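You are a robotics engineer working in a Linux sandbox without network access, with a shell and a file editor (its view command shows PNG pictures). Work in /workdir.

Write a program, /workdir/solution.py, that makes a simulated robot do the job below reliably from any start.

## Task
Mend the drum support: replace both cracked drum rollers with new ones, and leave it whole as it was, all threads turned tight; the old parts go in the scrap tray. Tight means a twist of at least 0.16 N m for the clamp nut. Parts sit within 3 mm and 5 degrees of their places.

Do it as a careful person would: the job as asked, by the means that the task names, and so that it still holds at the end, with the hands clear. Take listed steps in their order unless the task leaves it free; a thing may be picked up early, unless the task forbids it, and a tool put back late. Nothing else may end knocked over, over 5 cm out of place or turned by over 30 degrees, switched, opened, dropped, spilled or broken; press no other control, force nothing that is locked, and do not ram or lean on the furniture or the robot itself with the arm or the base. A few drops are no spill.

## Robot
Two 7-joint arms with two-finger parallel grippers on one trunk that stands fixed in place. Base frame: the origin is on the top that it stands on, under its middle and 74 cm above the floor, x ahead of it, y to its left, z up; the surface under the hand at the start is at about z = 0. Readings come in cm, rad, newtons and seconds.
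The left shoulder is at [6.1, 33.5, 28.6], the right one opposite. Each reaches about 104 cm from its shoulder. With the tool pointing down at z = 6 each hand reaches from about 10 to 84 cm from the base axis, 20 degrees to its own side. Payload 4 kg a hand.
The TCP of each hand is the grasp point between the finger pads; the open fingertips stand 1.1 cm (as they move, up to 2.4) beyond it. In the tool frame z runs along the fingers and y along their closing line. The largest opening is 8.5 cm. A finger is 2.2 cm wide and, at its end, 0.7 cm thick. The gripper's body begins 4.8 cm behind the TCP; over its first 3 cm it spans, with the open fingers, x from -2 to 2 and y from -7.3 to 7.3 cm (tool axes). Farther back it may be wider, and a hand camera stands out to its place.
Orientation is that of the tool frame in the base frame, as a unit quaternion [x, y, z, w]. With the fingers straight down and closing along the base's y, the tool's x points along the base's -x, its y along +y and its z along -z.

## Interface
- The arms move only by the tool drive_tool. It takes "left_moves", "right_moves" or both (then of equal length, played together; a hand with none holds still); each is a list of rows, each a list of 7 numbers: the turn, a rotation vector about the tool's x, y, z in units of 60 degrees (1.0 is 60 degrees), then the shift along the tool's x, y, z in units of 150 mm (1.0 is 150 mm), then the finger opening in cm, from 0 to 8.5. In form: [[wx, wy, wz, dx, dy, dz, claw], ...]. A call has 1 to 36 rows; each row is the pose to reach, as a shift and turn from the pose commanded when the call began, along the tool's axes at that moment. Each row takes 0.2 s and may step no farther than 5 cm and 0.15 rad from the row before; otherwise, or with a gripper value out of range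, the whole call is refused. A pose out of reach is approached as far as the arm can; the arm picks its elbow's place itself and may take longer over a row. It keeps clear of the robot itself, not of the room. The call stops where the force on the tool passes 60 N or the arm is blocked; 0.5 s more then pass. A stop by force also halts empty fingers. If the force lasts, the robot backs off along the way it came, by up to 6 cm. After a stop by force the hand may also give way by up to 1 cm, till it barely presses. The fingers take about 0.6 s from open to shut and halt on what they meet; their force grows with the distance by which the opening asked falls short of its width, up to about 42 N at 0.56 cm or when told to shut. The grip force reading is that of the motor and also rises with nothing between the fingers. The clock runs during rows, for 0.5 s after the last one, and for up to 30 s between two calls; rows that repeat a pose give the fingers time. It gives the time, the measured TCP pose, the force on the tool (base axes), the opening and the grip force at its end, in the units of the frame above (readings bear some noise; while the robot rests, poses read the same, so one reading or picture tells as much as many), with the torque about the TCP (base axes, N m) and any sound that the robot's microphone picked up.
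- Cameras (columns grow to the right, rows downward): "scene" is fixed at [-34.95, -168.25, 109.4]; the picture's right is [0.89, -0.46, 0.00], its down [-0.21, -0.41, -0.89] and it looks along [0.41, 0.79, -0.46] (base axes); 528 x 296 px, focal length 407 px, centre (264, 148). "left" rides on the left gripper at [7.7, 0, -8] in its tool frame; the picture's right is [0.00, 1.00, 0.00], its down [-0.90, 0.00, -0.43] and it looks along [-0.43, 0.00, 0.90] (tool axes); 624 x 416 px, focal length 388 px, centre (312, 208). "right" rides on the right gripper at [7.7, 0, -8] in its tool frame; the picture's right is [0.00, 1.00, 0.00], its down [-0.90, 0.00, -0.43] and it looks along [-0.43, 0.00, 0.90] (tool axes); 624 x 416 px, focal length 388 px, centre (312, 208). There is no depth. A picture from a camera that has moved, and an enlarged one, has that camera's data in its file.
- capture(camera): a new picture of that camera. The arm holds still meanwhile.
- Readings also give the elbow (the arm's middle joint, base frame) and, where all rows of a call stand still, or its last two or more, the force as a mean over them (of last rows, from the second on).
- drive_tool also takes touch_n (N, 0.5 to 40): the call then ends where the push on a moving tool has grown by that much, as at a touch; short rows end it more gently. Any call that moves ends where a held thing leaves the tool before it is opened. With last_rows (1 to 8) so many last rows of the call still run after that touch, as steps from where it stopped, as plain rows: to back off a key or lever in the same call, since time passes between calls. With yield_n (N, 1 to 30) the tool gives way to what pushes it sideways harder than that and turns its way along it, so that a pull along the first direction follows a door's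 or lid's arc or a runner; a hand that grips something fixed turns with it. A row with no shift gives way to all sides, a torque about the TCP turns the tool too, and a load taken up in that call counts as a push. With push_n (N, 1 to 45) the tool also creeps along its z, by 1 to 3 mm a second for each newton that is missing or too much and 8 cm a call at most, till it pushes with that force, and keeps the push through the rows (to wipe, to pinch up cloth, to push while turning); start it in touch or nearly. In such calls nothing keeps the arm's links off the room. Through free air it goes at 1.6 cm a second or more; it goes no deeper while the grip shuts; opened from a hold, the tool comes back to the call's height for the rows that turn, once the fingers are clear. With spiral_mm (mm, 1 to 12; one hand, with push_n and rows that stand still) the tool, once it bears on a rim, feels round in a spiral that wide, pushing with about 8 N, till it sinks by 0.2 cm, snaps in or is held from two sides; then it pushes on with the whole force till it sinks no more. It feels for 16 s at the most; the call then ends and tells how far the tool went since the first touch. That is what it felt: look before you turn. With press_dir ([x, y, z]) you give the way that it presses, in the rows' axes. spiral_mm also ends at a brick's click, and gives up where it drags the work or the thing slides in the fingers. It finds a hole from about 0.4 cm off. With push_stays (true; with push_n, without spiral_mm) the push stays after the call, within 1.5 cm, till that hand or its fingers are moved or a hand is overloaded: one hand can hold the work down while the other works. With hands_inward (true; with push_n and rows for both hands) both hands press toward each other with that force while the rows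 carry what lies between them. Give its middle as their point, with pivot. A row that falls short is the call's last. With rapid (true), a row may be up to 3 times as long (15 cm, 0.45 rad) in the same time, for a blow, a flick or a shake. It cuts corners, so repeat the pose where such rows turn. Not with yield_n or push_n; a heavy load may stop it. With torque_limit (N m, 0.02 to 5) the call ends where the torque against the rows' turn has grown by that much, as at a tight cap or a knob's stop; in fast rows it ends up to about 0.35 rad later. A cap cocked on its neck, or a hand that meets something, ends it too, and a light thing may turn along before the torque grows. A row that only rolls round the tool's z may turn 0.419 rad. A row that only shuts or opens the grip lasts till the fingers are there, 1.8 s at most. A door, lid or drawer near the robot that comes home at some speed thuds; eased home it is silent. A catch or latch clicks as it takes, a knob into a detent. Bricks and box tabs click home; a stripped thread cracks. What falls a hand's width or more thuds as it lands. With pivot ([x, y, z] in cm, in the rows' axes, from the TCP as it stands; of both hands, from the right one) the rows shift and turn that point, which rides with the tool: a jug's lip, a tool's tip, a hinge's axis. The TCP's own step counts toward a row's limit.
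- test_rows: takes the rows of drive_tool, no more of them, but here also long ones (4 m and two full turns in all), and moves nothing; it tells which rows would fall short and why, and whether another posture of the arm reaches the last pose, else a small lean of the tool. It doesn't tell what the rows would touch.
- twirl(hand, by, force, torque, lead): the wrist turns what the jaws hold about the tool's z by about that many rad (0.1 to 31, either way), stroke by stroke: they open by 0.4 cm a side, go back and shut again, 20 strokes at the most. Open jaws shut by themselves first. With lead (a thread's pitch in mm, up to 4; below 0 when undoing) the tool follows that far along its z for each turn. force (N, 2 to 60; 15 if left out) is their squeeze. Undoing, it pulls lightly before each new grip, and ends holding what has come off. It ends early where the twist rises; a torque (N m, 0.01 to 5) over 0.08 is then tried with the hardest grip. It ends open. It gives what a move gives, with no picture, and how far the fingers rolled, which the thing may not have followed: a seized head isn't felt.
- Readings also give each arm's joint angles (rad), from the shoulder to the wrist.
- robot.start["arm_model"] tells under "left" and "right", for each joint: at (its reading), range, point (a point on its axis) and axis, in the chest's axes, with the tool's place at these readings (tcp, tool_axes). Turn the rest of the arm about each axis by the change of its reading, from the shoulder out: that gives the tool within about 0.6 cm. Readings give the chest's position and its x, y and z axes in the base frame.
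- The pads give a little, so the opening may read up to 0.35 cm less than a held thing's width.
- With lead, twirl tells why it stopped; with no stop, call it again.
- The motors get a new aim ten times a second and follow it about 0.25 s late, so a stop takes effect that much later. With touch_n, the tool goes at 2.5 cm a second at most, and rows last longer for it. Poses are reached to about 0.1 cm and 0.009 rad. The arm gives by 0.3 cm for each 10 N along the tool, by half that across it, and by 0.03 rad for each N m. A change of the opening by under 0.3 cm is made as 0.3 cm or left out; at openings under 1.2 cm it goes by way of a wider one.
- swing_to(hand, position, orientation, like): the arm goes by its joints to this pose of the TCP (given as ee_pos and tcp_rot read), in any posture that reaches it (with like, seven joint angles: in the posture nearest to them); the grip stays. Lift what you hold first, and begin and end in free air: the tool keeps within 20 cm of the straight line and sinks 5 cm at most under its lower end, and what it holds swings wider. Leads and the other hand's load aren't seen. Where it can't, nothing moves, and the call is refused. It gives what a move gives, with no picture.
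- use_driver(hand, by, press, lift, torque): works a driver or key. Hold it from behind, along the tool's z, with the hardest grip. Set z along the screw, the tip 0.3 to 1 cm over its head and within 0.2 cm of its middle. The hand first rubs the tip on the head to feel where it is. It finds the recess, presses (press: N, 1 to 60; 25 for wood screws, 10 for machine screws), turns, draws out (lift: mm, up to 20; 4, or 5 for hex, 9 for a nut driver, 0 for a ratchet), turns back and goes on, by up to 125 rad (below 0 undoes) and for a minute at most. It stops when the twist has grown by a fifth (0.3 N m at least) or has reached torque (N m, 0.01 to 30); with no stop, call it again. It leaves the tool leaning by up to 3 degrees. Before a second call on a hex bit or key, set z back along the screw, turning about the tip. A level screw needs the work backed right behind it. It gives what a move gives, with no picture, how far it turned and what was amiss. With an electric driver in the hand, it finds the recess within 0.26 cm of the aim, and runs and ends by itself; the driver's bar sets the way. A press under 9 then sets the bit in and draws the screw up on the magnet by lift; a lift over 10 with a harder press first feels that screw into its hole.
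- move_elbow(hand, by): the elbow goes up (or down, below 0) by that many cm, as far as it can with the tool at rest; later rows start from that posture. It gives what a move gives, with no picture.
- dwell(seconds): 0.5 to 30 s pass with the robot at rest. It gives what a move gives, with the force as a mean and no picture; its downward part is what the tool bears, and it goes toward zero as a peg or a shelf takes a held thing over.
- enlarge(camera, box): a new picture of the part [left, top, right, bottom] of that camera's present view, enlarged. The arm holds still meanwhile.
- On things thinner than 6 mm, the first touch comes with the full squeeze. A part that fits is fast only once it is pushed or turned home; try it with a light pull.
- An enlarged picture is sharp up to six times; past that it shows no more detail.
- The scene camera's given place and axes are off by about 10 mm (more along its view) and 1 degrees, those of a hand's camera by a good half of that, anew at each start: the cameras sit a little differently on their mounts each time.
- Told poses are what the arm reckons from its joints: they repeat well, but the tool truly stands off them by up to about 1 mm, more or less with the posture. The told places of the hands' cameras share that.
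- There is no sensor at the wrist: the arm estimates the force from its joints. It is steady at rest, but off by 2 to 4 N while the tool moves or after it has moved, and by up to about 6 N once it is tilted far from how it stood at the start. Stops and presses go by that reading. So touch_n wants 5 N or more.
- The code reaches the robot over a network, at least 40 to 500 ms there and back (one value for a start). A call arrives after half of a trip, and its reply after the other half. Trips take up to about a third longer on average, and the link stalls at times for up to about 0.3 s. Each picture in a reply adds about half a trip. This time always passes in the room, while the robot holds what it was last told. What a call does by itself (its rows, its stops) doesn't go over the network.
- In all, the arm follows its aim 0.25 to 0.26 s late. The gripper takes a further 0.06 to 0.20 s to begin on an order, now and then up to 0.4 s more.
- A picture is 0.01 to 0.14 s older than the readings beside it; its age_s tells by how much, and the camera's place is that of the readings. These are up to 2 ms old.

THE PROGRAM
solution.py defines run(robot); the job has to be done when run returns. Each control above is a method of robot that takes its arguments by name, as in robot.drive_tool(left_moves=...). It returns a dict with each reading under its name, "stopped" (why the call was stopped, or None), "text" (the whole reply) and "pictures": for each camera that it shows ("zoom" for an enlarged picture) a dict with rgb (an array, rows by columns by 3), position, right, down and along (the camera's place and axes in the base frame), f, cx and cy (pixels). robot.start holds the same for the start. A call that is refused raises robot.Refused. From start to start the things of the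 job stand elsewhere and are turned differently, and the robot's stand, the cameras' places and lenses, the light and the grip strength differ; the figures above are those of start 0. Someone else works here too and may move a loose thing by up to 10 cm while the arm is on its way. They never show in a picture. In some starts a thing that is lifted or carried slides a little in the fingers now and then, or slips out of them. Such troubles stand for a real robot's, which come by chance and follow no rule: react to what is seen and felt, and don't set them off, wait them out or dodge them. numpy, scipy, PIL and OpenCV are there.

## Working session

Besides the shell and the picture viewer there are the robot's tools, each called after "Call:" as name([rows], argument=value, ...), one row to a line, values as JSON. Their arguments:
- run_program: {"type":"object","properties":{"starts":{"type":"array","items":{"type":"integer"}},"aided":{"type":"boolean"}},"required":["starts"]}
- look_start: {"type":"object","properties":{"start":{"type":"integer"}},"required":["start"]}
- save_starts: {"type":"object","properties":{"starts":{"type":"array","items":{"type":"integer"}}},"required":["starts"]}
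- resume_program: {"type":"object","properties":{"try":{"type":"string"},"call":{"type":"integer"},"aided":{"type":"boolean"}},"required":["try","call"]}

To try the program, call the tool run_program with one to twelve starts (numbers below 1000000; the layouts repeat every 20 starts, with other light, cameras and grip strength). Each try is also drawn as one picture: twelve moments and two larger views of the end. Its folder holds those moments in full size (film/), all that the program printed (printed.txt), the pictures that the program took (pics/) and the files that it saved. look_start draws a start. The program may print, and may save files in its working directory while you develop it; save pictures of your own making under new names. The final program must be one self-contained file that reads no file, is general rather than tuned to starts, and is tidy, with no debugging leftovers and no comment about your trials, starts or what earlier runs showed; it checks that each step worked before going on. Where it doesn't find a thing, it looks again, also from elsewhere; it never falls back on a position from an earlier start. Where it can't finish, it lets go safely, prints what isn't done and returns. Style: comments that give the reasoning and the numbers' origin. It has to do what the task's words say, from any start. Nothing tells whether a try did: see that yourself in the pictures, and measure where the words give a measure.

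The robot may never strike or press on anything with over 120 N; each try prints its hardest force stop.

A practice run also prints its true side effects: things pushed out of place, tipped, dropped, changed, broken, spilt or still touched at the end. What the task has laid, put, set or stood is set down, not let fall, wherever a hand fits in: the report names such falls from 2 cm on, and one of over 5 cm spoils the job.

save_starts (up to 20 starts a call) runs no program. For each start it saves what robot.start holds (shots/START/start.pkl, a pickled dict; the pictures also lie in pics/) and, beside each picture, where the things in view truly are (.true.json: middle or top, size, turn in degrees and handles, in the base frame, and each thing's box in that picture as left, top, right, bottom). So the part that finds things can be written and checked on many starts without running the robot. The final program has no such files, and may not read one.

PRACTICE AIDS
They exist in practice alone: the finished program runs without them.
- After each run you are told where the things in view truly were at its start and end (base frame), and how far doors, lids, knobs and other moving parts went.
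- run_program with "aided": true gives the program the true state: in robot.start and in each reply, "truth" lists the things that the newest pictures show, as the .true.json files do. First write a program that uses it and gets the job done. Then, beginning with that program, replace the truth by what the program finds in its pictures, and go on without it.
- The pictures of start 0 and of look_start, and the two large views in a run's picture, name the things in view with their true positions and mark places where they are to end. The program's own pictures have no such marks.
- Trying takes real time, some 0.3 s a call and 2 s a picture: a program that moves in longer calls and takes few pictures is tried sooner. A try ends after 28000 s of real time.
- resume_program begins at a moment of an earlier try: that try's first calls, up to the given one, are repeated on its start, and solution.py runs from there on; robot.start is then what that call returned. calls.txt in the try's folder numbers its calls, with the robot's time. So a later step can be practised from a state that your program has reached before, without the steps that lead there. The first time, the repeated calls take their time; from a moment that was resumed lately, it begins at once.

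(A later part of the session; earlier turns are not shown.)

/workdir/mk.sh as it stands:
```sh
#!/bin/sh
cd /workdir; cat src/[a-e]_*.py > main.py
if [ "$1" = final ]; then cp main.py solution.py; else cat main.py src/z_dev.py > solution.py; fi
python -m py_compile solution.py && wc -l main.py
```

```bash
cd /workdir && ./mk.sh final && awk 'length>100' solution.py; cp solution.py final_054.py; rm -rf src_054; cp -r src src_054; python -m pyflakes solution.py 2>/dev/null; grep -n "open(\|truth\|pickle\|_log" solution.py; cat src/b_see.py
```

```text
1528 main.py
# ------------------------------------------------------------------------------------------ seeing

class View:
    """A picture from a hand's camera.  It follows that arm's calibration as that improves."""

    def __init__(self, arm, picture):
        self.arm = arm
        self.tcp = arm.told_position
        # The camera's axes are told with more digits than the tool's.
        told = np.stack([picture["right"], picture["down"], picture["along"]], 1)
        self.tool = told @ CAMERA_AXES.T
        self.focal, self.centre = picture["f"], np.array([picture["cx"], picture["cy"]])
        self.rgb = cv2.GaussianBlur(np.asarray(picture["rgb"], np.float32), (0, 0), 0.8)
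        self.fingers = hand_boxes(arm.width)[:4]
        self.load = arm.load_boxes()
        self.masks = self.classify()

    def classify(self):
        """Colour masks.  Log ratios don't depend on the light's strength, and comparing with
        the table's wood takes out the camera's colour cast.  Each limit lies in the gap between
        the tones of two materials."""
        red, green, blue = np.moveaxis(np.log(self.rgb + 4), -1, 0)
        tone = np.stack([red - green, green - blue, (red + green + blue) / 3], -1)
        woody = np.all((tone > (0.0, 0.2, 4.2)) & (tone < (0.42, 0.62, 6)), -1)
        if woody.mean() > 0.25 and self.focal < 1.2 * FOCAL:
            # Paper in warm light can pass for pale wood, so the warmer pixels count.
            woody &= red - blue > np.percentile((red - blue)[woody], 85) - 0.25
            self.arm.wood = np.median(tone[woody], 0)
        redder, yellower, lighter = np.moveaxis(tone - self.arm.wood, -1, 0)
        warmer = redder + yellower
        # Glare adds white, which leaves this hue alone: 0.08 the tray, 0.32 the bar, 0.52 old hubs.
        hue = (self.rgb[..., 1] - self.rgb[..., 2]) / np.maximum(np.ptp(self.rgb, axis=-1), 1)
        return {
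            "wood": (abs(redder) < 0.17) & (abs(yellower) < 0.2) & (warmer > -0.22)
            & (lighter > -0.8),
            "pale": (warmer < -0.22) & (warmer > -1.0) & (lighter > -0.3),
            "black": (warmer < -0.1) & (lighter < -0.6) | (lighter < -1.8),
            "brown": (warmer > -0.15) & (lighter < -0.5),
            "blue": blue - red > 0.45,
            "brass": yellower > 0.12,
            "amber": (redder > 0.08) & (warmer > 0.3) & (hue > 0.36),
            "orange": (redder > 0.2) & (hue > 0.18) & (hue < 0.44) & (lighter > -1.8),
            "red": (redder > 0.35) & (hue < 0.18)}

    def local(self, points):
        return (points - self.tcp + self.arm.table * UP) @ self.tool

    def eye(self):
        return self.tcp - self.arm.table * UP + self.tool @ (CAMERA_AT + self.arm.mount[:3])

    def pixels(self, points, mount=None):
        mount = self.arm.mount if mount is None else mount
        rays = camera_rays(self.local(points), mount)
        return rays[..., :2] / np.maximum(rays[..., 2:], 0.1) * self.focal + self.centre

    def sample(self, image, points):
        pixels = (self.pixels(points) - 0.5).astype(np.float32)
        rows = pixels.reshape(-1, pixels.shape[-2], 2)
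        values = cv2.remap(image, rows, None, cv2.INTER_LINEAR, borderMode=cv2.BORDER_REPLICATE)
        return values.reshape(*points.shape[:-1], *image.shape[2:])

    def shows(self, points, past_load=True):
        """Which points lie in the picture and aren't behind a finger or the held part."""
        pixels = self.pixels(points)
        seen = np.all((pixels > 1) & (pixels < np.array(self.rgb.shape[1::-1]) - 1), -1)
        eye = CAMERA_AT + self.arm.mount[:3]
        rays = self.local(points) - eye + 1e-9
        for low, high in [*self.fingers, *(self.load if past_load else [])]:
            a, b = (low - 0.15 - eye) / rays, (high + 0.15 - eye) / rays
            seen &= np.minimum(a, b).max(-1) > np.minimum(np.maximum(a, b).min(-1), 1)
        return seen

    def colour(self, name, points):
        return self.sample(self.masks[name].astype(np.float32), points) > 0.5

    def share(self, name, points):
        """The share of this colour among those of the points that show."""
        seen = self.shows(points)
        return (self.colour(name, points) & seen).sum() / max(seen.sum(), 1)


def camera_rays(local, mount):
    """From the tool's frame to the camera's; `mount` is the shift and turn of its mounting."""
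    axes = CAMERA_AXES @ Rotation.from_rotvec(mount[3:]).as_matrix()
    return (local - CAMERA_AT - mount[:3]) @ axes


def find_round(view, kind, around, span):
    """Where the colours of a round part show, standing at the height of `around`; best first."""
    step = 0.15
    middle = (kind.height - 0.7) * UP       # its sides and hollows show too, below its top
    margin = kind.bands[-1][1] + step
    grid = level_grid(around + middle, span + margin, step)
    seen = view.shows(grid).astype(np.float32)
    radii = np.linalg.norm(level_grid(np.zeros(3), margin, step), axis=-1)
    score = np.ones(seen.shape)
    for inner, outer, colour, present in kind.bands:
        band = ((radii >= inner) & (radii <= outer)).astype(np.float32)
        band /= band.sum()
        agrees = (view.colour(colour, grid) == present) * seen
        # Up to a quarter of a band may be hidden at no cost.
        score *= cv2.filter2D(agrees, -1, band) / np.maximum(cv2.filter2D(seen, -1, band), 0.75)
    score = ndimage.gaussian_filter(score, 1.0)
    # With three quarters of each of the two bands right, the score is 0.56.
    peaks = (score > 0.55) & (score == ndimage.maximum_filter(score, int(3 * kind.radius / step)))
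    peaks &= level_distance(grid, around) < span
    return list(grid[peaks][np.argsort(-score[peaks])] - middle)


def fit_rims(view, top, rims, span=0.75, pinched=False):
    """Shift a set of level circles till they lie on the picture's edges.

    Returns the middle of the top and how clear the edges are.  The contrast is averaged over
    sectors and its root is taken, so an edge that goes all round beats a strong piece of one.
    A pinched part can only be midway between the fingers, give or take the pads' 0.15."""
    outward = CIRCLE.reshape(-1, 4, 3)
    toward_eye = at_height(view.eye() - top, 0) / norm(view.eye() - top)
    points, normals = [], []
    for radius, depth, whole in rims:
        circle = outward * radius - depth * UP
        usable = view.shows(top + circle, past_load=False).all(-1)
        if not whole:       # of a foot, only the side toward the camera shows
            usable &= (outward @ toward_eye).min(-1) > 0.1
        points.append(circle[usable])
        normals.append(outward[usable])
    points, normals = np.concatenate(points), np.concatenate(normals)
    if len(points) < 8:
        return top, 0.0
    image = np.sqrt(view.rgb)
    for reach, step, gap in ((span, 0.05, 0.06), (0.07, 0.007, 0.03)):      # coarse, then fine
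        centres = level_grid(top, reach, step).reshape(-1, 1, 3)
        if pinched:
            centres = centres[abs(view.local(centres[:, 0])[:, 1]) < 0.15]
        inside, outside = (view.sample(image, centres + (points + side * normals).reshape(-1, 3))
                           for side in (-gap, gap))
        contrast = (inside - outside).reshape(len(centres), -1, 4, 3).mean(2)
        score = np.sqrt(np.sqrt((contrast ** 2).mean(-1))).mean(-1)
        top = centres[score.argmax(), 0]
    return top, float(score.max())


def fit_outline(views, kind, guess):
    """Match a round part's outline in several views, in each pose that it can rest in.

    Returns a score, the part's middle, and the tilt and heading of its axis.  The score is the
    share of the colours' variance about the outline that lies between its inside and outside."""
    poses = [(0, 0), *itertools.product(kind.tilts, range(0, 360 if kind is NUT else 180, 10))]
    centres = guess + 0.15 * (np.indices((7, 7, 9)).reshape(3, -1).T - (3, 3, 5))
    scales = np.array([0.7, 0.88, 1.12, 1.4])[:, None, None]    # two rings inside, two outside
    scores, clarities = np.zeros((len(poses), len(centres))), []
    for view in views:
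        own = view.masks[kind.side] | view.masks[kind.bands[0][2]]
        light = view.rgb.mean(-1)
        warmth = (view.rgb[..., 0] - view.rgb[..., 2]) / (light + 20)       # the same in the shade
        # The weights give each cue a step of about 100 between a part and the table.
        image = np.stack([light, 400 * warmth, 120 * own, 120 * view.masks["wood"]], -1)
        image = image.astype(np.float32)
        ways = Rotation.align_vectors([view.eye() - guess], [UP])[0].apply(CIRCLE[::2])
        for score, (tilt, heading) in zip(scores, poses):
            # In each direction, the outline is the nearest of the lines that touch the part.
            axis = np.sin(np.radians(tilt)) * level_vector(heading) + np.cos(np.radians(tilt)) * UP
            touching = kind.extent(ways @ axis)
            outline = ways * (touching / np.maximum(ways @ ways.T, 1e-3)).min(1)[:, None]
            values = view.sample(image, centres[:, None, None] + scales * outline)
            step = (values[:, :2].mean((1, 2)) - values[:, 2:].mean((1, 2))) / 2
            score += (step ** 2).sum(-1) / (values.var((1, 2)).sum(-1) + 1) / len(views)
        clarities.append(fit_rims(view, guess + kind.height / 2 * UP, kind.rims, 0.6)[1])
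    # An old tyre is as brown as the table, but the rims of a standing part tell too.
    scores[0] += max(0, np.median(clarities) - 0.25 - scores[0].max())
    scores[1:] *= 0.95      # seen from one side only, the poses come close; most parts land flat
    pose, centre = np.unravel_index(scores.argmax(), scores.shape)
    return float(scores.max()), centres[centre], *poses[pose]


def find_slab(views, colour, size, around, span):
    """Match a block of one colour that lies at the height of `around`.

    Returns its middle, the heading of its length and the share of it that shows the colour.
    Only within the true outline do both the foot's plane and the top's plane show that colour."""
    step = 0.25
    length, width, height = size
    grid = level_grid(around, span + length / 2, step)
    votes = np.zeros(grid.shape[:2], np.float32)
    for view in views:
        top = grid + height * UP
        matches = view.colour(colour, grid) & view.colour(colour, top)
        votes += (view.shows(grid) & view.shows(top)) * np.where(matches, 1, -1)
    votes = np.sign(votes)
    patch = level_grid(np.zeros(3), np.hypot(length, width) / 2, step)
    best = (-np.inf, around, 0.0)
    for heading in np.arange(0, 180, 2.0):
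        block = ((abs(patch @ level_vector(heading)) < length / 2)
                 & (abs(patch @ level_vector(heading + 90)) < width / 2)).astype(np.float32)
        score = cv2.filter2D(votes, -1, block / block.sum(), borderType=cv2.BORDER_CONSTANT)
        if score.max() > best[0]:
            best = (score.max(), grid.reshape(-1, 3)[score.argmax()], heading)
    return best[1], best[2], float(best[0])


def find_marks(view, kind, around, span):
    """Points on the rays to what may be a round part's middle, or to the ends of the bar."""
    if kind is not BAR:
        tipped = replace(kind, bands=((0, 0.45 * kind.radius, kind.side, True),
                                      (1.45 * kind.radius, 1.8 * kind.radius, kind.side, False)))
        flat = find_round(view, kind, around, span)
        others = [a for a in find_round(view, tipped, around, span)
                  if all(norm(a - b) > kind.radius for b in flat)]
        return [at + (kind.height - 0.7) * UP for at in flat + others]
    grid = level_grid(around, span + BAR_LENGTH / 2, 0.2)
    labels, _ = ndimage.label(view.colour(kind.side, grid) & view.shows(grid))
    marks = []
    for label in np.flatnonzero(np.bincount(labels.ravel())[1:] > 300) + 1:     # a fifth of the bar
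        points = grid[labels == label]
        along = points @ np.linalg.eigh(np.cov(points.T))[1][:, -1]
        marks += [points[abs(along - end) < 0.8].mean(0) for end in (along.min(), along.max())]
    return marks


def cross_rays(views, kind, around, span):
    """Where the rays to those marks cross, at any height; the best supported places first."""
    rays = np.array([(view.eye(), mark) for view in views
                     for mark in find_marks(view, kind, around, span)]).reshape(-1, 2, 3)
    eyes, slopes = rays[:, 0], rays[:, 1] - rays[:, 0]
    crossings = []
    for z in np.arange(0.25, TIP_Z + 2, 0.25):
        points = eyes + slopes * ((z - eyes[:, 2]) / slopes[:, 2])[:, None]
        near = np.exp(-((points[:, None] - points) ** 2).sum(-1) / 0.8 ** 2)
        crossings += zip(near.sum(1), near @ points / near.sum(1)[:, None])
    places = []
    for votes, point in sorted(crossings, key=lambda crossing: -crossing[0]):
        # It takes two rays to cross; one that passes within 0.6 cm adds 0.6 or more.
        if votes > 1.6 and all(level_distance(point, place) > 2 for place in places):
            places.append(point)
    return places


def find_studs(view):
    """The support shows as two black nuts one axle distance apart with the orange bar between."""
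    nuts = find_round(view, NUT, at_height(view.tcp, NUT.seat), 45)
    for a, b in itertools.combinations(nuts, 2):
        between = a + np.linspace(0.15, 0.85, 30)[:, None] * (b - a)
        if (abs(norm(b - a) - (AXLE_U[1] - AXLE_U[0])) < 1.5
                and view.colour("orange", between).mean() > 0.7):
            return at_height(a, TIP_Z), at_height(b, TIP_Z)
    return None
```

Call:
run_program(starts=[121,122,123,126,127,129,130,131,132,134,135,138])

```text
start 121: the program ran to its end; ended at 1533 s after 329 calls; force stops 0; side effects: none; picture: runs/054_start121/film.png
truly, at the start (base frame, cm): tie bar middle [55.0, -5.0, 8.6], turned -90.0 degrees; drum roller middle [69.4, 32.0, 1.5], turned 132.0 degrees; axle spacer middle [55.0, 5.0, 7.5], turned -90.0 degrees; drum roller middle [41.9, 39.0, 1.5], turned 94.0 degrees; axle spacer middle [55.0, -15.0, 7.5], turned -90.0 degrees; clamp nut middle [55.0, 5.0, 9.9], turned -90.0 degrees; clamp nut middle [55.0, -15.0, 9.9], turned -90.0 degrees; cracked drum roller middle [55.0, 5.0, 5.3], turned -90.0 degrees; cracked drum roller middle [55.0, -15.0, 5.3], turned -90.0 degrees; scrap top [55.0, -34.0, 0.4], turned -90.0 degrees; scrap tray middle [55.0, -34.0, 1.5], turned -90.0 degrees
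truly, at the end (base frame, cm): tie bar middle [55.0, -5.0, 8.6], turned -90.0 degrees; drum roller middle [55.0, -15.0, 5.3], turned 90.0 degrees; axle spacer middle [55.0, 5.0, 7.5], turned -98.0 degrees; drum roller middle [55.0, 5.0, 5.3], turned 55.0 degrees; axle spacer middle [55.0, -15.0, 7.5], turned -91.0 degrees; clamp nut middle [55.0, 5.0, 9.9], turned 84.0 degrees; clamp nut middle [55.0, -15.0, 9.9], turned -93.0 degrees; cracked drum roller middle [50.8, -34.1, 1.9], turned -109.0 degrees; cracked drum roller middle [59.2, -34.0, 1.9], turned -91.0 degrees; scrap top [55.1, -34.0, 0.4], turned -90.0 degrees; scrap tray middle [55.1, -34.0, 1.5], turned -90.0 degrees
Both rollers are replaced, the nuts are tight and the old rollers are in the tray.

start 122: the program ran to its end; ended at 1511 s after 346 calls; force stops 0; side effects: none; picture: runs/054_start122/film.png
truly, at the start (base frame, cm): tie bar middle [55.0, -5.0, 8.6], turned -90.0 degrees; drum roller middle [59.2, 19.0, 1.5], turned -138.0 degrees; axle spacer middle [55.0, 5.0, 7.5], turned -90.0 degrees; drum roller middle [58.4, 36.7, 1.5], turned 14.0 degrees; axle spacer middle [55.0, -15.0, 7.5], turned -90.0 degrees; clamp nut middle [55.0, 5.0, 9.9], turned -90.0 degrees; clamp nut middle [55.0, -15.0, 9.9], turned -90.0 degrees; cracked drum roller middle [55.0, 5.0, 5.3], turned -90.0 degrees; cracked drum roller middle [55.0, -15.0, 5.3], turned -90.0 degrees; scrap top [55.0, -34.0, 0.4], turned -90.0 degrees; leaflet middle [76.1, 0.8, 13.3], turned -89.0 degrees; scrap tray middle [55.0, -34.0, 1.5], turned -90.0 degrees
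truly, at the end (base frame, cm): tie bar middle [55.0, -5.0, 8.6], turned -90.0 degrees; drum roller middle [55.0, -15.1, 5.3], turned -168.0 degrees; axle spacer middle [55.1, 5.0, 7.5], turned -97.0 degrees; drum roller middle [55.1, 5.0, 5.3], turned -19.0 degrees; axle spacer middle [55.0, -15.0, 7.5], turned -92.0 degrees; clamp nut middle [55.0, 5.0, 9.9], turned 12.0 degrees; clamp nut middle [55.0, -15.0, 9.9], turned -92.0 degrees; cracked drum roller middle [50.9, -34.1, 1.9], turned -109.0 degrees; cracked drum roller middle [59.2, -33.9, 1.9], turned -91.0 degrees; scrap top [55.1, -34.0, 0.4], turned -90.0 degrees; scrap tray middle [55.1, -34.0, 1.5], turned -90.0 degrees; leaflet middle [76.1, 0.8, 13.3], turned -89.0 degrees
Both rollers are replaced, the nuts are tight and the old rollers are in the tray.

start 123: the program ran to its end; ended at 1618 s after 339 calls; force stops 0; side effects: none; picture: runs/054_start123/film.png
truly, at the start (base frame, cm): tie bar middle [55.0, -5.0, 8.6], turned -90.0 degrees; drum roller middle [62.0, 32.8, 1.5], turned -92.0 degrees; axle spacer middle [55.0, 5.0, 7.5], turned -90.0 degrees; drum roller middle [51.6, 22.4, 1.5], turned 148.0 degrees; axle spacer middle [55.0, -15.0, 7.5], turned -90.0 degrees; clamp nut middle [55.0, 5.0, 9.9], turned -90.0 degrees; clamp nut middle [55.0, -15.0, 9.9], turned -90.0 degrees; cracked drum roller middle [55.0, 5.0, 5.3], turned -90.0 degrees; cracked drum roller middle [55.0, -15.0, 5.3], turned -90.0 degrees; scrap top [55.0, -34.0, 0.4], turned -90.0 degrees; scrap tray middle [55.0, -34.0, 1.5], turned -90.0 degrees
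truly, at the end (base frame, cm): tie bar middle [55.1, -5.0, 8.6], turned -90.0 degrees; drum roller middle [55.0, 5.0, 5.3], turned -121.0 degrees; axle spacer middle [55.1, 5.0, 7.5], turned -98.0 degrees; drum roller middle [55.0, -15.0, 5.3], turned 117.0 degrees; axle spacer middle [55.0, -14.9, 7.5], turned 10.0 degrees; clamp nut middle [55.0, 5.0, 9.9], turned 84.0 degrees; clamp nut middle [55.0, -15.0, 9.9], turned -92.0 degrees; cracked drum roller middle [51.0, -34.1, 1.9], turned -110.0 degrees; cracked drum roller middle [59.5, -34.1, 1.9], turned -91.0 degrees; scrap top [55.0, -34.0, 0.4], turned -90.0 degrees; scrap tray middle [55.0, -34.0, 1.5], turned -90.0 degrees
Both rollers are replaced, the nuts are tight and the old rollers are in the tray.

start 126: the program ran to its end; ended at 1497 s after 327 calls; force stops 0; side effects: none; picture: runs/054_start126/film.png
truly, at the start (base frame, cm): tie bar middle [60.0, 0.0, 8.6], turned -90.0 degrees; drum roller middle [39.3, 14.9, 1.5], turned -175.0 degrees; axle spacer middle [60.0, 10.0, 7.5], turned -90.0 degrees; drum roller middle [74.4, 26.8, 1.5], turned 31.0 degrees; axle spacer middle [60.0, -10.0, 7.5], turned -90.0 degrees; clamp nut middle [60.0, 10.0, 9.9], turned -90.0 degrees; clamp nut middle [60.0, -10.0, 9.9], turned -90.0 degrees; cracked drum roller middle [60.0, 10.0, 5.3], turned -90.0 degrees; cracked drum roller middle [60.0, -10.0, 5.3], turned -90.0 degrees; scrap top [60.0, -29.0, 0.4], turned -90.0 degrees; scrap tray middle [60.0, -29.0, 1.5], turned -90.0 degrees
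truly, at the end (base frame, cm): tie bar middle [60.1, -0.1, 8.6], turned -90.0 degrees; drum roller middle [60.0, -9.9, 5.3], turned 153.0 degrees; axle spacer middle [60.0, 10.0, 7.5], turned -91.0 degrees; drum roller middle [60.0, 10.0, 5.3], turned 13.0 degrees; axle spacer middle [60.0, -10.1, 7.5], turned -89.0 degrees; clamp nut middle [60.0, 10.0, 9.9], turned 89.0 degrees; clamp nut middle [60.0, -10.0, 9.9], turned -89.0 degrees; cracked drum roller middle [55.8, -28.8, 1.9], turned -114.0 degrees; cracked drum roller middle [64.3, -29.0, 1.9], turned -99.0 degrees; scrap top [60.1, -29.0, 0.4], turned -90.0 degrees; scrap tray middle [60.1, -29.0, 1.5], turned -90.0 degrees; leaflet middle [87.3, -7.0, 13.3], turned -74.0 degrees
Both rollers are replaced, the nuts are tight and the old rollers are in the tray.

start 127: the program ran to its end; ended at 1613 s after 345 calls; force stops 0; side effects: none; picture: runs/054_start127/film.png
truly, at the start (base frame, cm): tie bar middle [35.4, 14.1, 8.6], turned -45.0 degrees; drum roller middle [30.8, 4.0, 1.5], turned -98.0 degrees; axle spacer middle [28.3, 21.2, 7.5], turned -45.0 degrees; drum roller middle [13.3, 15.8, 1.5], turned 99.0 degrees; axle spacer middle [42.4, 7.1, 7.5], turned -45.0 degrees; clamp nut middle [28.3, 21.2, 9.9], turned -45.0 degrees; clamp nut middle [42.4, 7.1, 9.9], turned -45.0 degrees; cracked drum roller middle [28.3, 21.2, 5.3], turned -45.0 degrees; cracked drum roller middle [42.4, 7.1, 5.3], turned -45.0 degrees; scrap top [55.9, -6.4, 0.4], turned -45.0 degrees; leaflet middle [44.2, 37.3, 13.3], turned -48.0 degrees; scrap tray middle [55.9, -6.4, 1.5], turned -45.0 degrees
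truly, at the end (base frame, cm): tie bar middle [35.3, 14.2, 8.6], turned -45.0 degrees; drum roller middle [42.5, 7.1, 5.3], turned -117.0 degrees; axle spacer middle [28.3, 21.2, 7.5], turned -64.0 degrees; drum roller middle [28.3, 21.3, 5.3], turned 85.0 degrees; axle spacer middle [42.4, 7.1, 7.5], turned 69.0 degrees; clamp nut middle [28.3, 21.2, 9.9], turned -44.0 degrees; clamp nut middle [42.4, 7.1, 9.9], turned 121.0 degrees; cracked drum roller middle [53.1, -9.2, 1.9], turned -175.0 degrees; cracked drum roller middle [59.0, -3.3, 1.9], turned -154.0 degrees; scrap top [56.0, -6.3, 0.4], turned -45.0 degrees; leaflet middle [44.2, 37.3, 13.3], turned -48.0 degrees; scrap tray middle [56.0, -6.3, 1.5], turned -45.0 degrees
Both rollers are replaced, the nuts are tight and the old rollers are in the tray.

start 129: the program ran to its end; ended at 1530 s after 336 calls; force stops 0; side effects: none; picture: runs/054_start129/film.png
truly, at the start (base frame, cm): tie bar middle [55.0, -5.0, 8.6], turned -90.0 degrees; drum roller middle [58.8, 21.2, 1.5], turned -152.0 degrees; axle spacer middle [55.0, 5.0, 7.5], turned -90.0 degrees; drum roller middle [41.9, 22.3, 1.5], turned -71.0 degrees; axle spacer middle [55.0, -15.0, 7.5], turned -90.0 degrees; clamp nut middle [55.0, 5.0, 9.9], turned -90.0 degrees; clamp nut middle [55.0, -15.0, 9.9], turned -90.0 degrees; cracked drum roller middle [55.0, 5.0, 5.3], turned -90.0 degrees; cracked drum roller middle [55.0, -15.0, 5.3], turned -90.0 degrees; scrap top [55.0, -34.0, 0.4], turned -90.0 degrees; scrap tray middle [55.0, -34.0, 1.5], turned -90.0 degrees
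truly, at the end (base frame, cm): tie bar middle [55.1, -5.0, 8.6], turned -90.0 degrees; drum roller middle [55.0, -15.1, 5.3], turned 177.0 degrees; axle spacer middle [55.1, 5.0, 7.5], turned -118.0 degrees; drum roller middle [55.0, 5.0, 5.3], turned -100.0 degrees; axle spacer middle [55.1, -15.0, 7.5], turned -81.0 degrees; clamp nut middle [55.0, 5.0, 9.9], turned 112.0 degrees; clamp nut middle [55.0, -15.0, 9.9], turned -92.0 degrees; cracked drum roller middle [50.9, -34.1, 1.9], turned -108.0 degrees; cracked drum roller middle [59.2, -34.0, 1.9], turned -91.0 degrees; scrap top [55.1, -34.0, 0.4], turned -90.0 degrees; scrap tray middle [55.1, -34.0, 1.5], turned -90.0 degrees
Both rollers are replaced, the nuts are tight and the old rollers are in the tray.

start 130: the program ran to its end; ended at 1653 s after 353 calls; force stops 0; side effects: none; picture: runs/054_start130/film.png
truly, at the start (base frame, cm): tie bar middle [35.4, 7.1, 8.6], turned -45.0 degrees; drum roller middle [25.5, 0.7, 1.5], turned -58.0 degrees; drum roller middle [16.6, 26.2, 1.5], turned -11.0 degrees; axle spacer middle [42.4, 0.0, 7.5], turned -45.0 degrees; clamp nut middle [42.4, 0.0, 9.9], turned -45.0 degrees; cracked drum roller middle [28.3, 14.1, 5.3], turned -45.0 degrees; cracked drum roller middle [42.4, 0.0, 5.3], turned -45.0 degrees; scrap top [55.9, -13.4, 0.4], turned -45.0 degrees; leaflet middle [55.3, 29.6, 13.3], turned -51.0 degrees; scrap tray middle [55.9, -13.4, 1.5], turned -45.0 degrees
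truly, at the end (base frame, cm): tie bar middle [35.4, 7.0, 8.6], turned -45.0 degrees; drum roller middle [42.4, 0.0, 5.3], turned -75.0 degrees; axle spacer middle [28.3, 14.1, 7.5], turned -48.0 degrees; drum roller middle [28.3, 14.2, 5.3], turned -176.0 degrees; axle spacer middle [42.4, -0.1, 7.5], turned -30.0 degrees; clamp nut middle [28.3, 14.1, 9.9], turned -48.0 degrees; clamp nut middle [42.4, 0.0, 9.9], turned -36.0 degrees; cracked drum roller middle [53.3, -16.5, 1.9], turned -170.0 degrees; cracked drum roller middle [59.1, -10.4, 1.9], turned -144.0 degrees; scrap top [56.0, -13.4, 0.4], turned -45.0 degrees; scrap tray middle [56.0, -13.4, 1.5], turned -45.0 degrees; leaflet middle [55.3, 29.6, 13.3], turned -51.0 degrees
Both rollers are replaced, the nuts are tight and the old rollers are in the tray.

start 131: the program ran to its end; ended at 1485 s after 336 calls; force stops 0; side effects: none; picture: runs/054_start131/film.png
truly, at the start (base frame, cm): tie bar middle [60.0, 0.0, 8.6], turned -90.0 degrees; drum roller middle [68.8, 33.1, 1.5], turned -165.0 degrees; axle spacer middle [60.0, 10.0, 7.5], turned -90.0 degrees; drum roller middle [47.5, 17.9, 1.5], turned 177.0 degrees; axle spacer middle [60.0, -10.0, 7.5], turned -90.0 degrees; clamp nut middle [60.0, 10.0, 9.9], turned -90.0 degrees; clamp nut middle [60.0, -10.0, 9.9], turned -90.0 degrees; cracked drum roller middle [60.0, 10.0, 5.3], turned -90.0 degrees; cracked drum roller middle [60.0, -10.0, 5.3], turned -90.0 degrees; scrap top [60.0, -29.0, 0.4], turned -90.0 degrees; scrap tray middle [60.0, -29.0, 1.5], turned -90.0 degrees
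truly, at the end (base frame, cm): tie bar middle [60.0, 0.1, 8.6], turned -90.0 degrees; drum roller middle [60.0, 10.0, 5.3], turned 174.0 degrees; axle spacer middle [59.9, 10.0, 7.5], turned -91.0 degrees; drum roller middle [60.0, -10.0, 5.3], turned 155.0 degrees; axle spacer middle [60.0, -10.0, 7.5], turned -89.0 degrees; clamp nut middle [60.0, 10.0, 9.9], turned 131.0 degrees; clamp nut middle [60.0, -10.0, 9.9], turned -89.0 degrees; cracked drum roller middle [55.8, -29.0, 1.9], turned -113.0 degrees; cracked drum roller middle [64.3, -29.1, 1.9], turned -99.0 degrees; scrap top [60.1, -29.0, 0.4], turned -90.0 degrees; scrap tray middle [60.1, -29.0, 1.5], turned -90.0 degrees; leaflet middle [84.9, 0.3, 13.3], turned -79.0 degrees
Both rollers are replaced, the nuts are tight and the old rollers are in the tray.

start 132: the program ran to its end; ended at 1596 s after 377 calls; force stops 0; side effects: none; picture: runs/054_start132/film.png
truly, at the start (base frame, cm): tie bar middle [60.0, 0.0, 8.6], turned -90.0 degrees; drum roller middle [71.4, 7.0, 1.5], turned -74.0 degrees; axle spacer middle [60.0, 10.0, 7.5], turned -90.0 degrees; drum roller middle [79.0, 39.1, 1.5], turned 106.0 degrees; axle spacer middle [60.0, -10.0, 7.5], turned -90.0 degrees; clamp nut middle [60.0, 10.0, 9.9], turned -90.0 degrees; clamp nut middle [60.0, -10.0, 9.9], turned -90.0 degrees; cracked drum roller middle [60.0, 10.0, 5.3], turned -90.0 degrees; cracked drum roller middle [60.0, -10.0, 5.3], turned -90.0 degrees; scrap top [60.0, -29.0, 0.4], turned -90.0 degrees; scrap tray middle [60.0, -29.0, 1.5], turned -90.0 degrees
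truly, at the end (base frame, cm): tie bar middle [60.1, -0.1, 8.6], turned -90.0 degrees; drum roller middle [60.0, -10.0, 5.3], turned -136.0 degrees; axle spacer middle [60.0, 10.0, 7.5], turned -91.0 degrees; drum roller middle [60.0, 10.0, 5.3], turned -131.0 degrees; axle spacer middle [60.1, -10.0, 7.5], turned -89.0 degrees; clamp nut middle [60.0, 10.0, 9.9], turned 89.0 degrees; clamp nut middle [60.0, -10.0, 9.9], turned -23.0 degrees; cracked drum roller middle [55.8, -29.0, 1.9], turned -114.0 degrees; cracked drum roller middle [64.1, -29.0, 1.9], turned -99.0 degrees; scrap top [60.1, -29.0, 0.4], turned -90.0 degrees; scrap tray middle [60.1, -29.0, 1.5], turned -90.0 degrees
Both rollers are replaced, the nuts are tight and the old rollers are in the tray.

start 134: the program ran to its end; ended at 1608 s after 347 calls; force stops 0; side effects: none; picture: runs/054_start134/film.png
truly, at the start (base frame, cm): tie bar middle [60.0, 0.0, 8.6], turned -90.0 degrees; drum roller middle [58.7, 25.5, 1.5], turned 87.0 degrees; axle spacer middle [60.0, 10.0, 7.5], turned -90.0 degrees; drum roller middle [51.4, 39.3, 1.5], turned -159.0 degrees; axle spacer middle [60.0, -10.0, 7.5], turned -90.0 degrees; clamp nut middle [60.0, 10.0, 9.9], turned -90.0 degrees; clamp nut middle [60.0, -10.0, 9.9], turned -90.0 degrees; cracked drum roller middle [60.0, 10.0, 5.3], turned -90.0 degrees; cracked drum roller middle [60.0, -10.0, 5.3], turned -90.0 degrees; scrap top [60.0, -29.0, 0.4], turned -90.0 degrees; scrap tray middle [60.0, -29.0, 1.5], turned -90.0 degrees
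truly, at the end (base frame, cm): tie bar middle [60.0, 0.0, 8.6], turned -90.0 degrees; drum roller middle [60.0, -10.0, 5.3], turned 58.0 degrees; axle spacer middle [60.0, 10.0, 7.5], turned -91.0 degrees; drum roller middle [60.0, 9.9, 5.3], turned 171.0 degrees; axle spacer middle [60.0, -10.0, 7.5], turned -89.0 degrees; clamp nut middle [60.0, 10.0, 9.9], turned 88.0 degrees; clamp nut middle [60.0, -10.0, 9.9], turned -89.0 degrees; cracked drum roller middle [55.8, -29.0, 1.9], turned -110.0 degrees; cracked drum roller middle [64.2, -29.0, 1.9], turned -99.0 degrees; scrap top [60.1, -29.0, 0.4], turned -90.0 degrees; scrap tray middle [60.1, -29.0, 1.5], turned -90.0 degrees
Both rollers are replaced, the nuts are tight and the old rollers are in the tray.

start 135: the program ran to its end; ended at 1600 s after 366 calls; force stops 0; side effects: none; picture: runs/054_start135/film.png
truly, at the start (base frame, cm): tie bar middle [60.0, 0.0, 8.6], turned -90.0 degrees; drum roller middle [59.2, 28.4, 1.5], turned 52.0 degrees; axle spacer middle [60.0, 10.0, 7.5], turned -90.0 degrees; drum roller middle [64.1, 40.5, 1.5], turned 112.0 degrees; axle spacer middle [60.0, -10.0, 7.5], turned -90.0 degrees; clamp nut middle [60.0, 10.0, 9.9], turned -90.0 degrees; clamp nut middle [60.0, -10.0, 9.9], turned -90.0 degrees; cracked drum roller middle [60.0, 10.0, 5.3], turned -90.0 degrees; cracked drum roller middle [60.0, -10.0, 5.3], turned -90.0 degrees; scrap top [60.0, -29.0, 0.4], turned -90.0 degrees
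truly, at the end (base frame, cm): tie bar middle [59.9, 0.1, 8.6], turned -90.0 degrees; drum roller middle [60.1, -10.0, 5.3], turned 0.0 degrees; axle spacer middle [60.0, 10.0, 7.5], turned -91.0 degrees; drum roller middle [60.0, 10.0, 5.3], turned 81.0 degrees; axle spacer middle [60.0, -10.0, 7.5], turned -89.0 degrees; clamp nut middle [60.0, 10.0, 9.9], turned 90.0 degrees; clamp nut middle [60.0, -10.0, 9.9], turned -89.0 degrees; cracked drum roller middle [55.8, -28.8, 1.9], turned -113.0 degrees; cracked drum roller middle [64.2, -28.9, 1.9], turned -99.0 degrees; scrap top [60.0, -29.0, 0.4], turned -90.0 degrees; scrap tray middle [60.0, -29.0, 1.5], turned -90.0 degrees
the new roller slipped out of the fingers; looking for it
Both rollers are replaced, the nuts are tight and the old rollers are in the tray.

start 138: the program ran to its end; ended at 1617 s after 341 calls; force stops 0; side effects: none; picture: runs/054_start138/film.png
truly, at the start (base frame, cm): tie bar middle [60.0, -5.0, 8.6], turned -90.0 degrees; drum roller middle [65.2, 20.3, 1.5], turned -52.0 degrees; drum roller middle [66.6, 34.0, 1.5], turned -166.0 degrees; axle spacer middle [60.0, -15.0, 7.5], turned -90.0 degrees; clamp nut middle [60.0, -15.0, 9.9], turned -90.0 degrees; cracked drum roller middle [60.0, 5.0, 5.3], turned -90.0 degrees; cracked drum roller middle [60.0, -15.0, 5.3], turned -90.0 degrees; scrap top [60.0, -34.0, 0.4], turned -90.0 degrees; scrap tray middle [60.0, -34.0, 1.5], turned -90.0 degrees
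truly, at the end (base frame, cm): tie bar middle [59.9, -4.9, 8.6], turned -90.0 degrees; drum roller middle [60.0, -14.9, 5.3], turned -111.0 degrees; drum roller middle [60.0, 5.0, 5.3], turned 166.0 degrees; axle spacer middle [60.0, -15.0, 7.5], turned -92.0 degrees; clamp nut middle [60.0, 5.0, 9.9], turned 86.0 degrees; clamp nut middle [60.0, -15.0, 9.9], turned -93.0 degrees; cracked drum roller middle [55.7, -34.0, 1.9], turned -106.0 degrees; cracked drum roller middle [64.3, -34.0, 1.9], turned -89.0 degrees; scrap top [60.0, -34.0, 0.4], turned -90.0 degrees; scrap tray middle [60.0, -34.0, 1.5], turned -90.0 degrees; leaflet middle [84.7, -13.8, 13.3], turned -100.0 degrees
Both rollers are replaced, the nuts are tight and the old rollers are in the tray.
```

```bash
cd /workdir; cat last.py; ls runs/054_start138/pics | tail -8; ls runs/054_start138/film
```

```text
import glob,cv2,numpy as np,sys
n=int(sys.argv[2]); c=int(sys.argv[3]) if len(sys.argv)>3 else 2
fs=sorted(glob.glob(f'/workdir/runs/{sys.argv[1]}*/pics/*.png'))[-n:]
print(fs); w=1560//c
ims=[cv2.resize(cv2.imread(f),(w,w*2//3)) for f in fs]
while len(ims)%c: ims.append(ims[0]*0)
cv2.imwrite('/workdir/v/a.png',np.vstack([np.hstack(ims[i:i+c]) for i in range(0,len(ims),c)]))
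368_left.json
368_left.png
373_zoom.json
373_zoom.png
385_zoom.json
385_zoom.png
389_right.json
389_right.png
00_0s.png
01_27s.png
02_67s.png
03_92s.png
04_117s.png
05_155s.png
06_404s.png
07_601s.png
08_789s.png
09_972s.png
10_1378s.png
11_1617s.png
```

View /workdir/runs/054_start138/film.png

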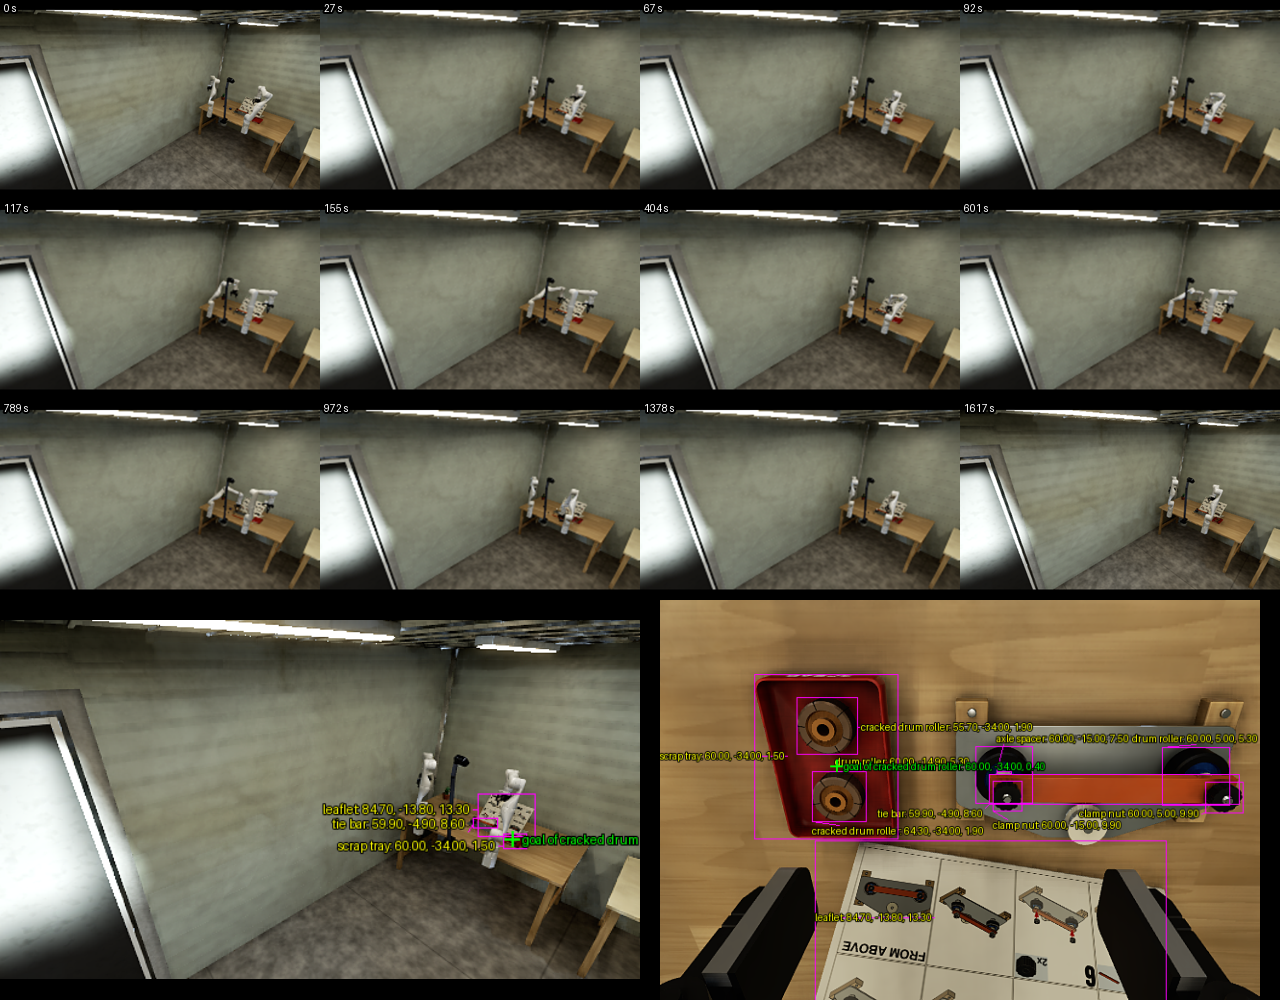

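```bash
cd /workdir && cat > nf.py <<'EOF'
import glob,cv2,numpy as np,sys
ims=[]
for d in sorted(glob.glob(f'runs/{sys.argv[1]}*')):
    z=sorted(glob.glob(d+'/pics/*zoom.png'))
    for f in (z[-3],z[-1]):
        im=cv2.imread(f); h,w=im.shape[:2]; im=im[:, w//2-h//2:w//2+h//2]
        im=(255*(cv2.resize(im,(250,250))/255.)**0.55).astype(np.uint8)
        cv2.putText(im,d.split('start')[1]+' '+f.split('/')[-1][:3],(3,18),0,0.6,(0,255,255),2); ims.append(im)
while len(ims)%6: ims.append(ims[0]*0)
cv2.imwrite('v/a.png',np.vstack([np.hstack(ims[i:i+6]) for i in range(0,len(ims),6)]))
EOF
python nf.py 054; ls runs/054_start138/pics/*zoom.png | tail -14
```

```text
runs/054_start138/pics/259_zoom.png
runs/054_start138/pics/266_zoom.png
runs/054_start138/pics/279_zoom.png
runs/054_start138/pics/285_zoom.png
runs/054_start138/pics/296_zoom.png
runs/054_start138/pics/303_zoom.png
runs/054_start138/pics/315_zoom.png
runs/054_start138/pics/321_zoom.png
runs/054_start138/pics/333_zoom.png
runs/054_start138/pics/339_zoom.png
runs/054_start138/pics/349_zoom.png
runs/054_start138/pics/362_zoom.png
runs/054_start138/pics/373_zoom.png
runs/054_start138/pics/385_zoom.png
```

View /workdir/v/a.png

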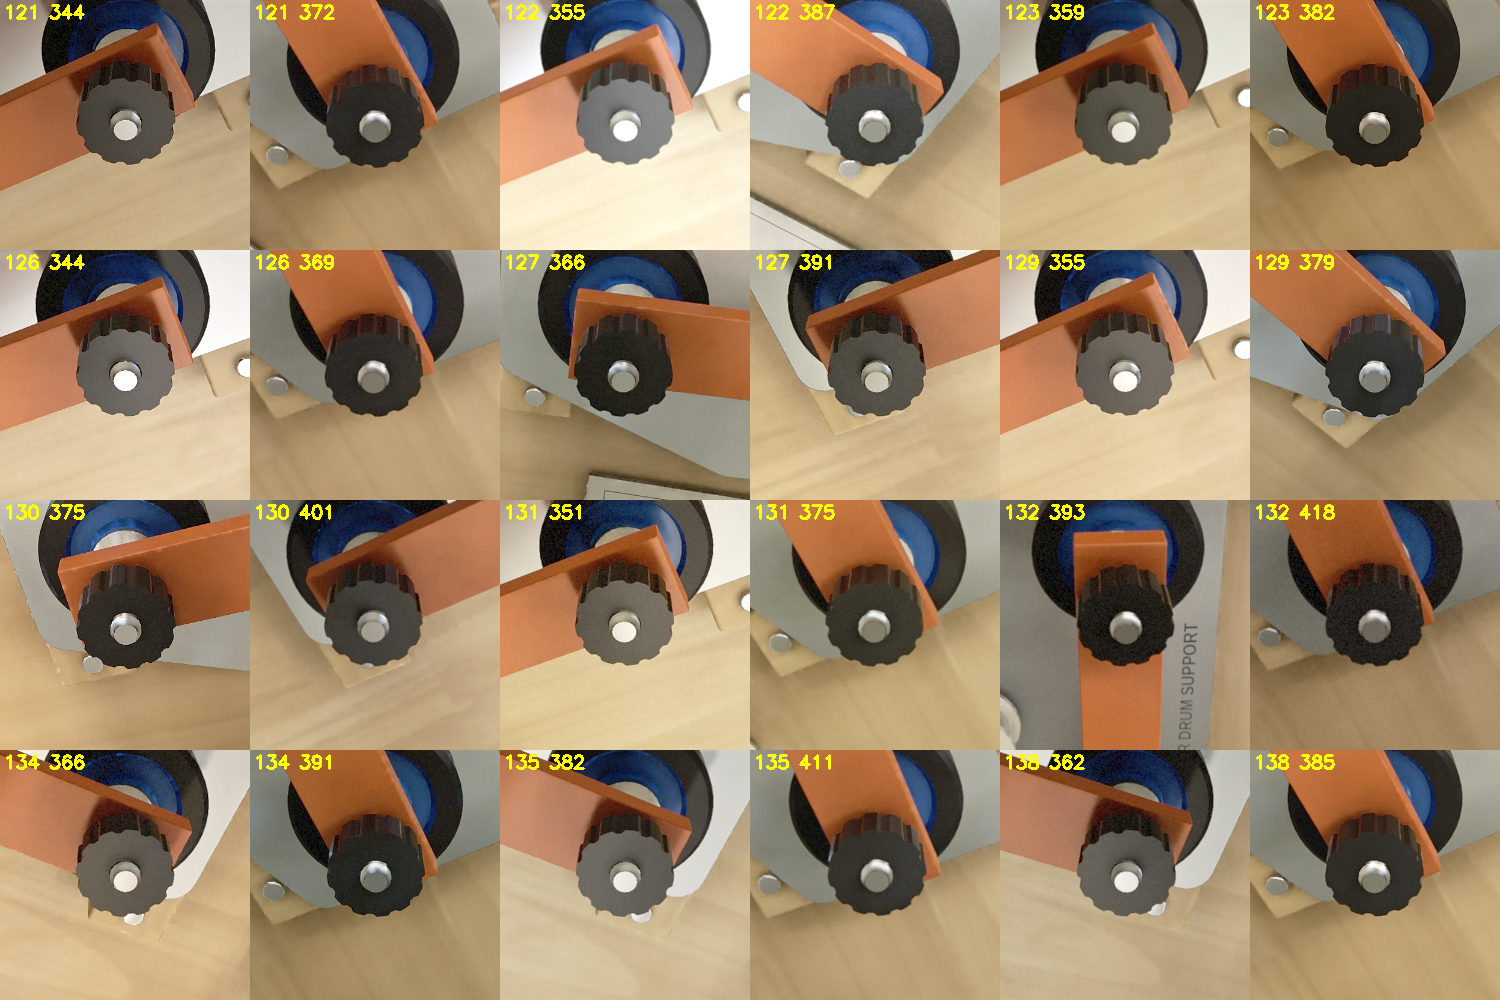

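```bash
cd /workdir && python - <<'EOF'
import cv2,numpy as np
ims=[cv2.resize(cv2.imread(f'runs/054_start138/pics/{n}_zoom.png'),(480,320)) for n in (303,321,339)]
cv2.imwrite('v/a.png',np.hstack(ims))
EOF
for d in runs/054_*; do echo $d $(cat $d/printed.txt | wc -l); done; cmp solution.py final_054.py && echo same
```

```text
runs/054_start121 1
runs/054_start122 1
runs/054_start123 1
runs/054_start126 1
runs/054_start127 1
runs/054_start129 1
runs/054_start130 1
runs/054_start131 1
runs/054_start132 1
runs/054_start134 1
runs/054_start135 2
runs/054_start138 1
same
```

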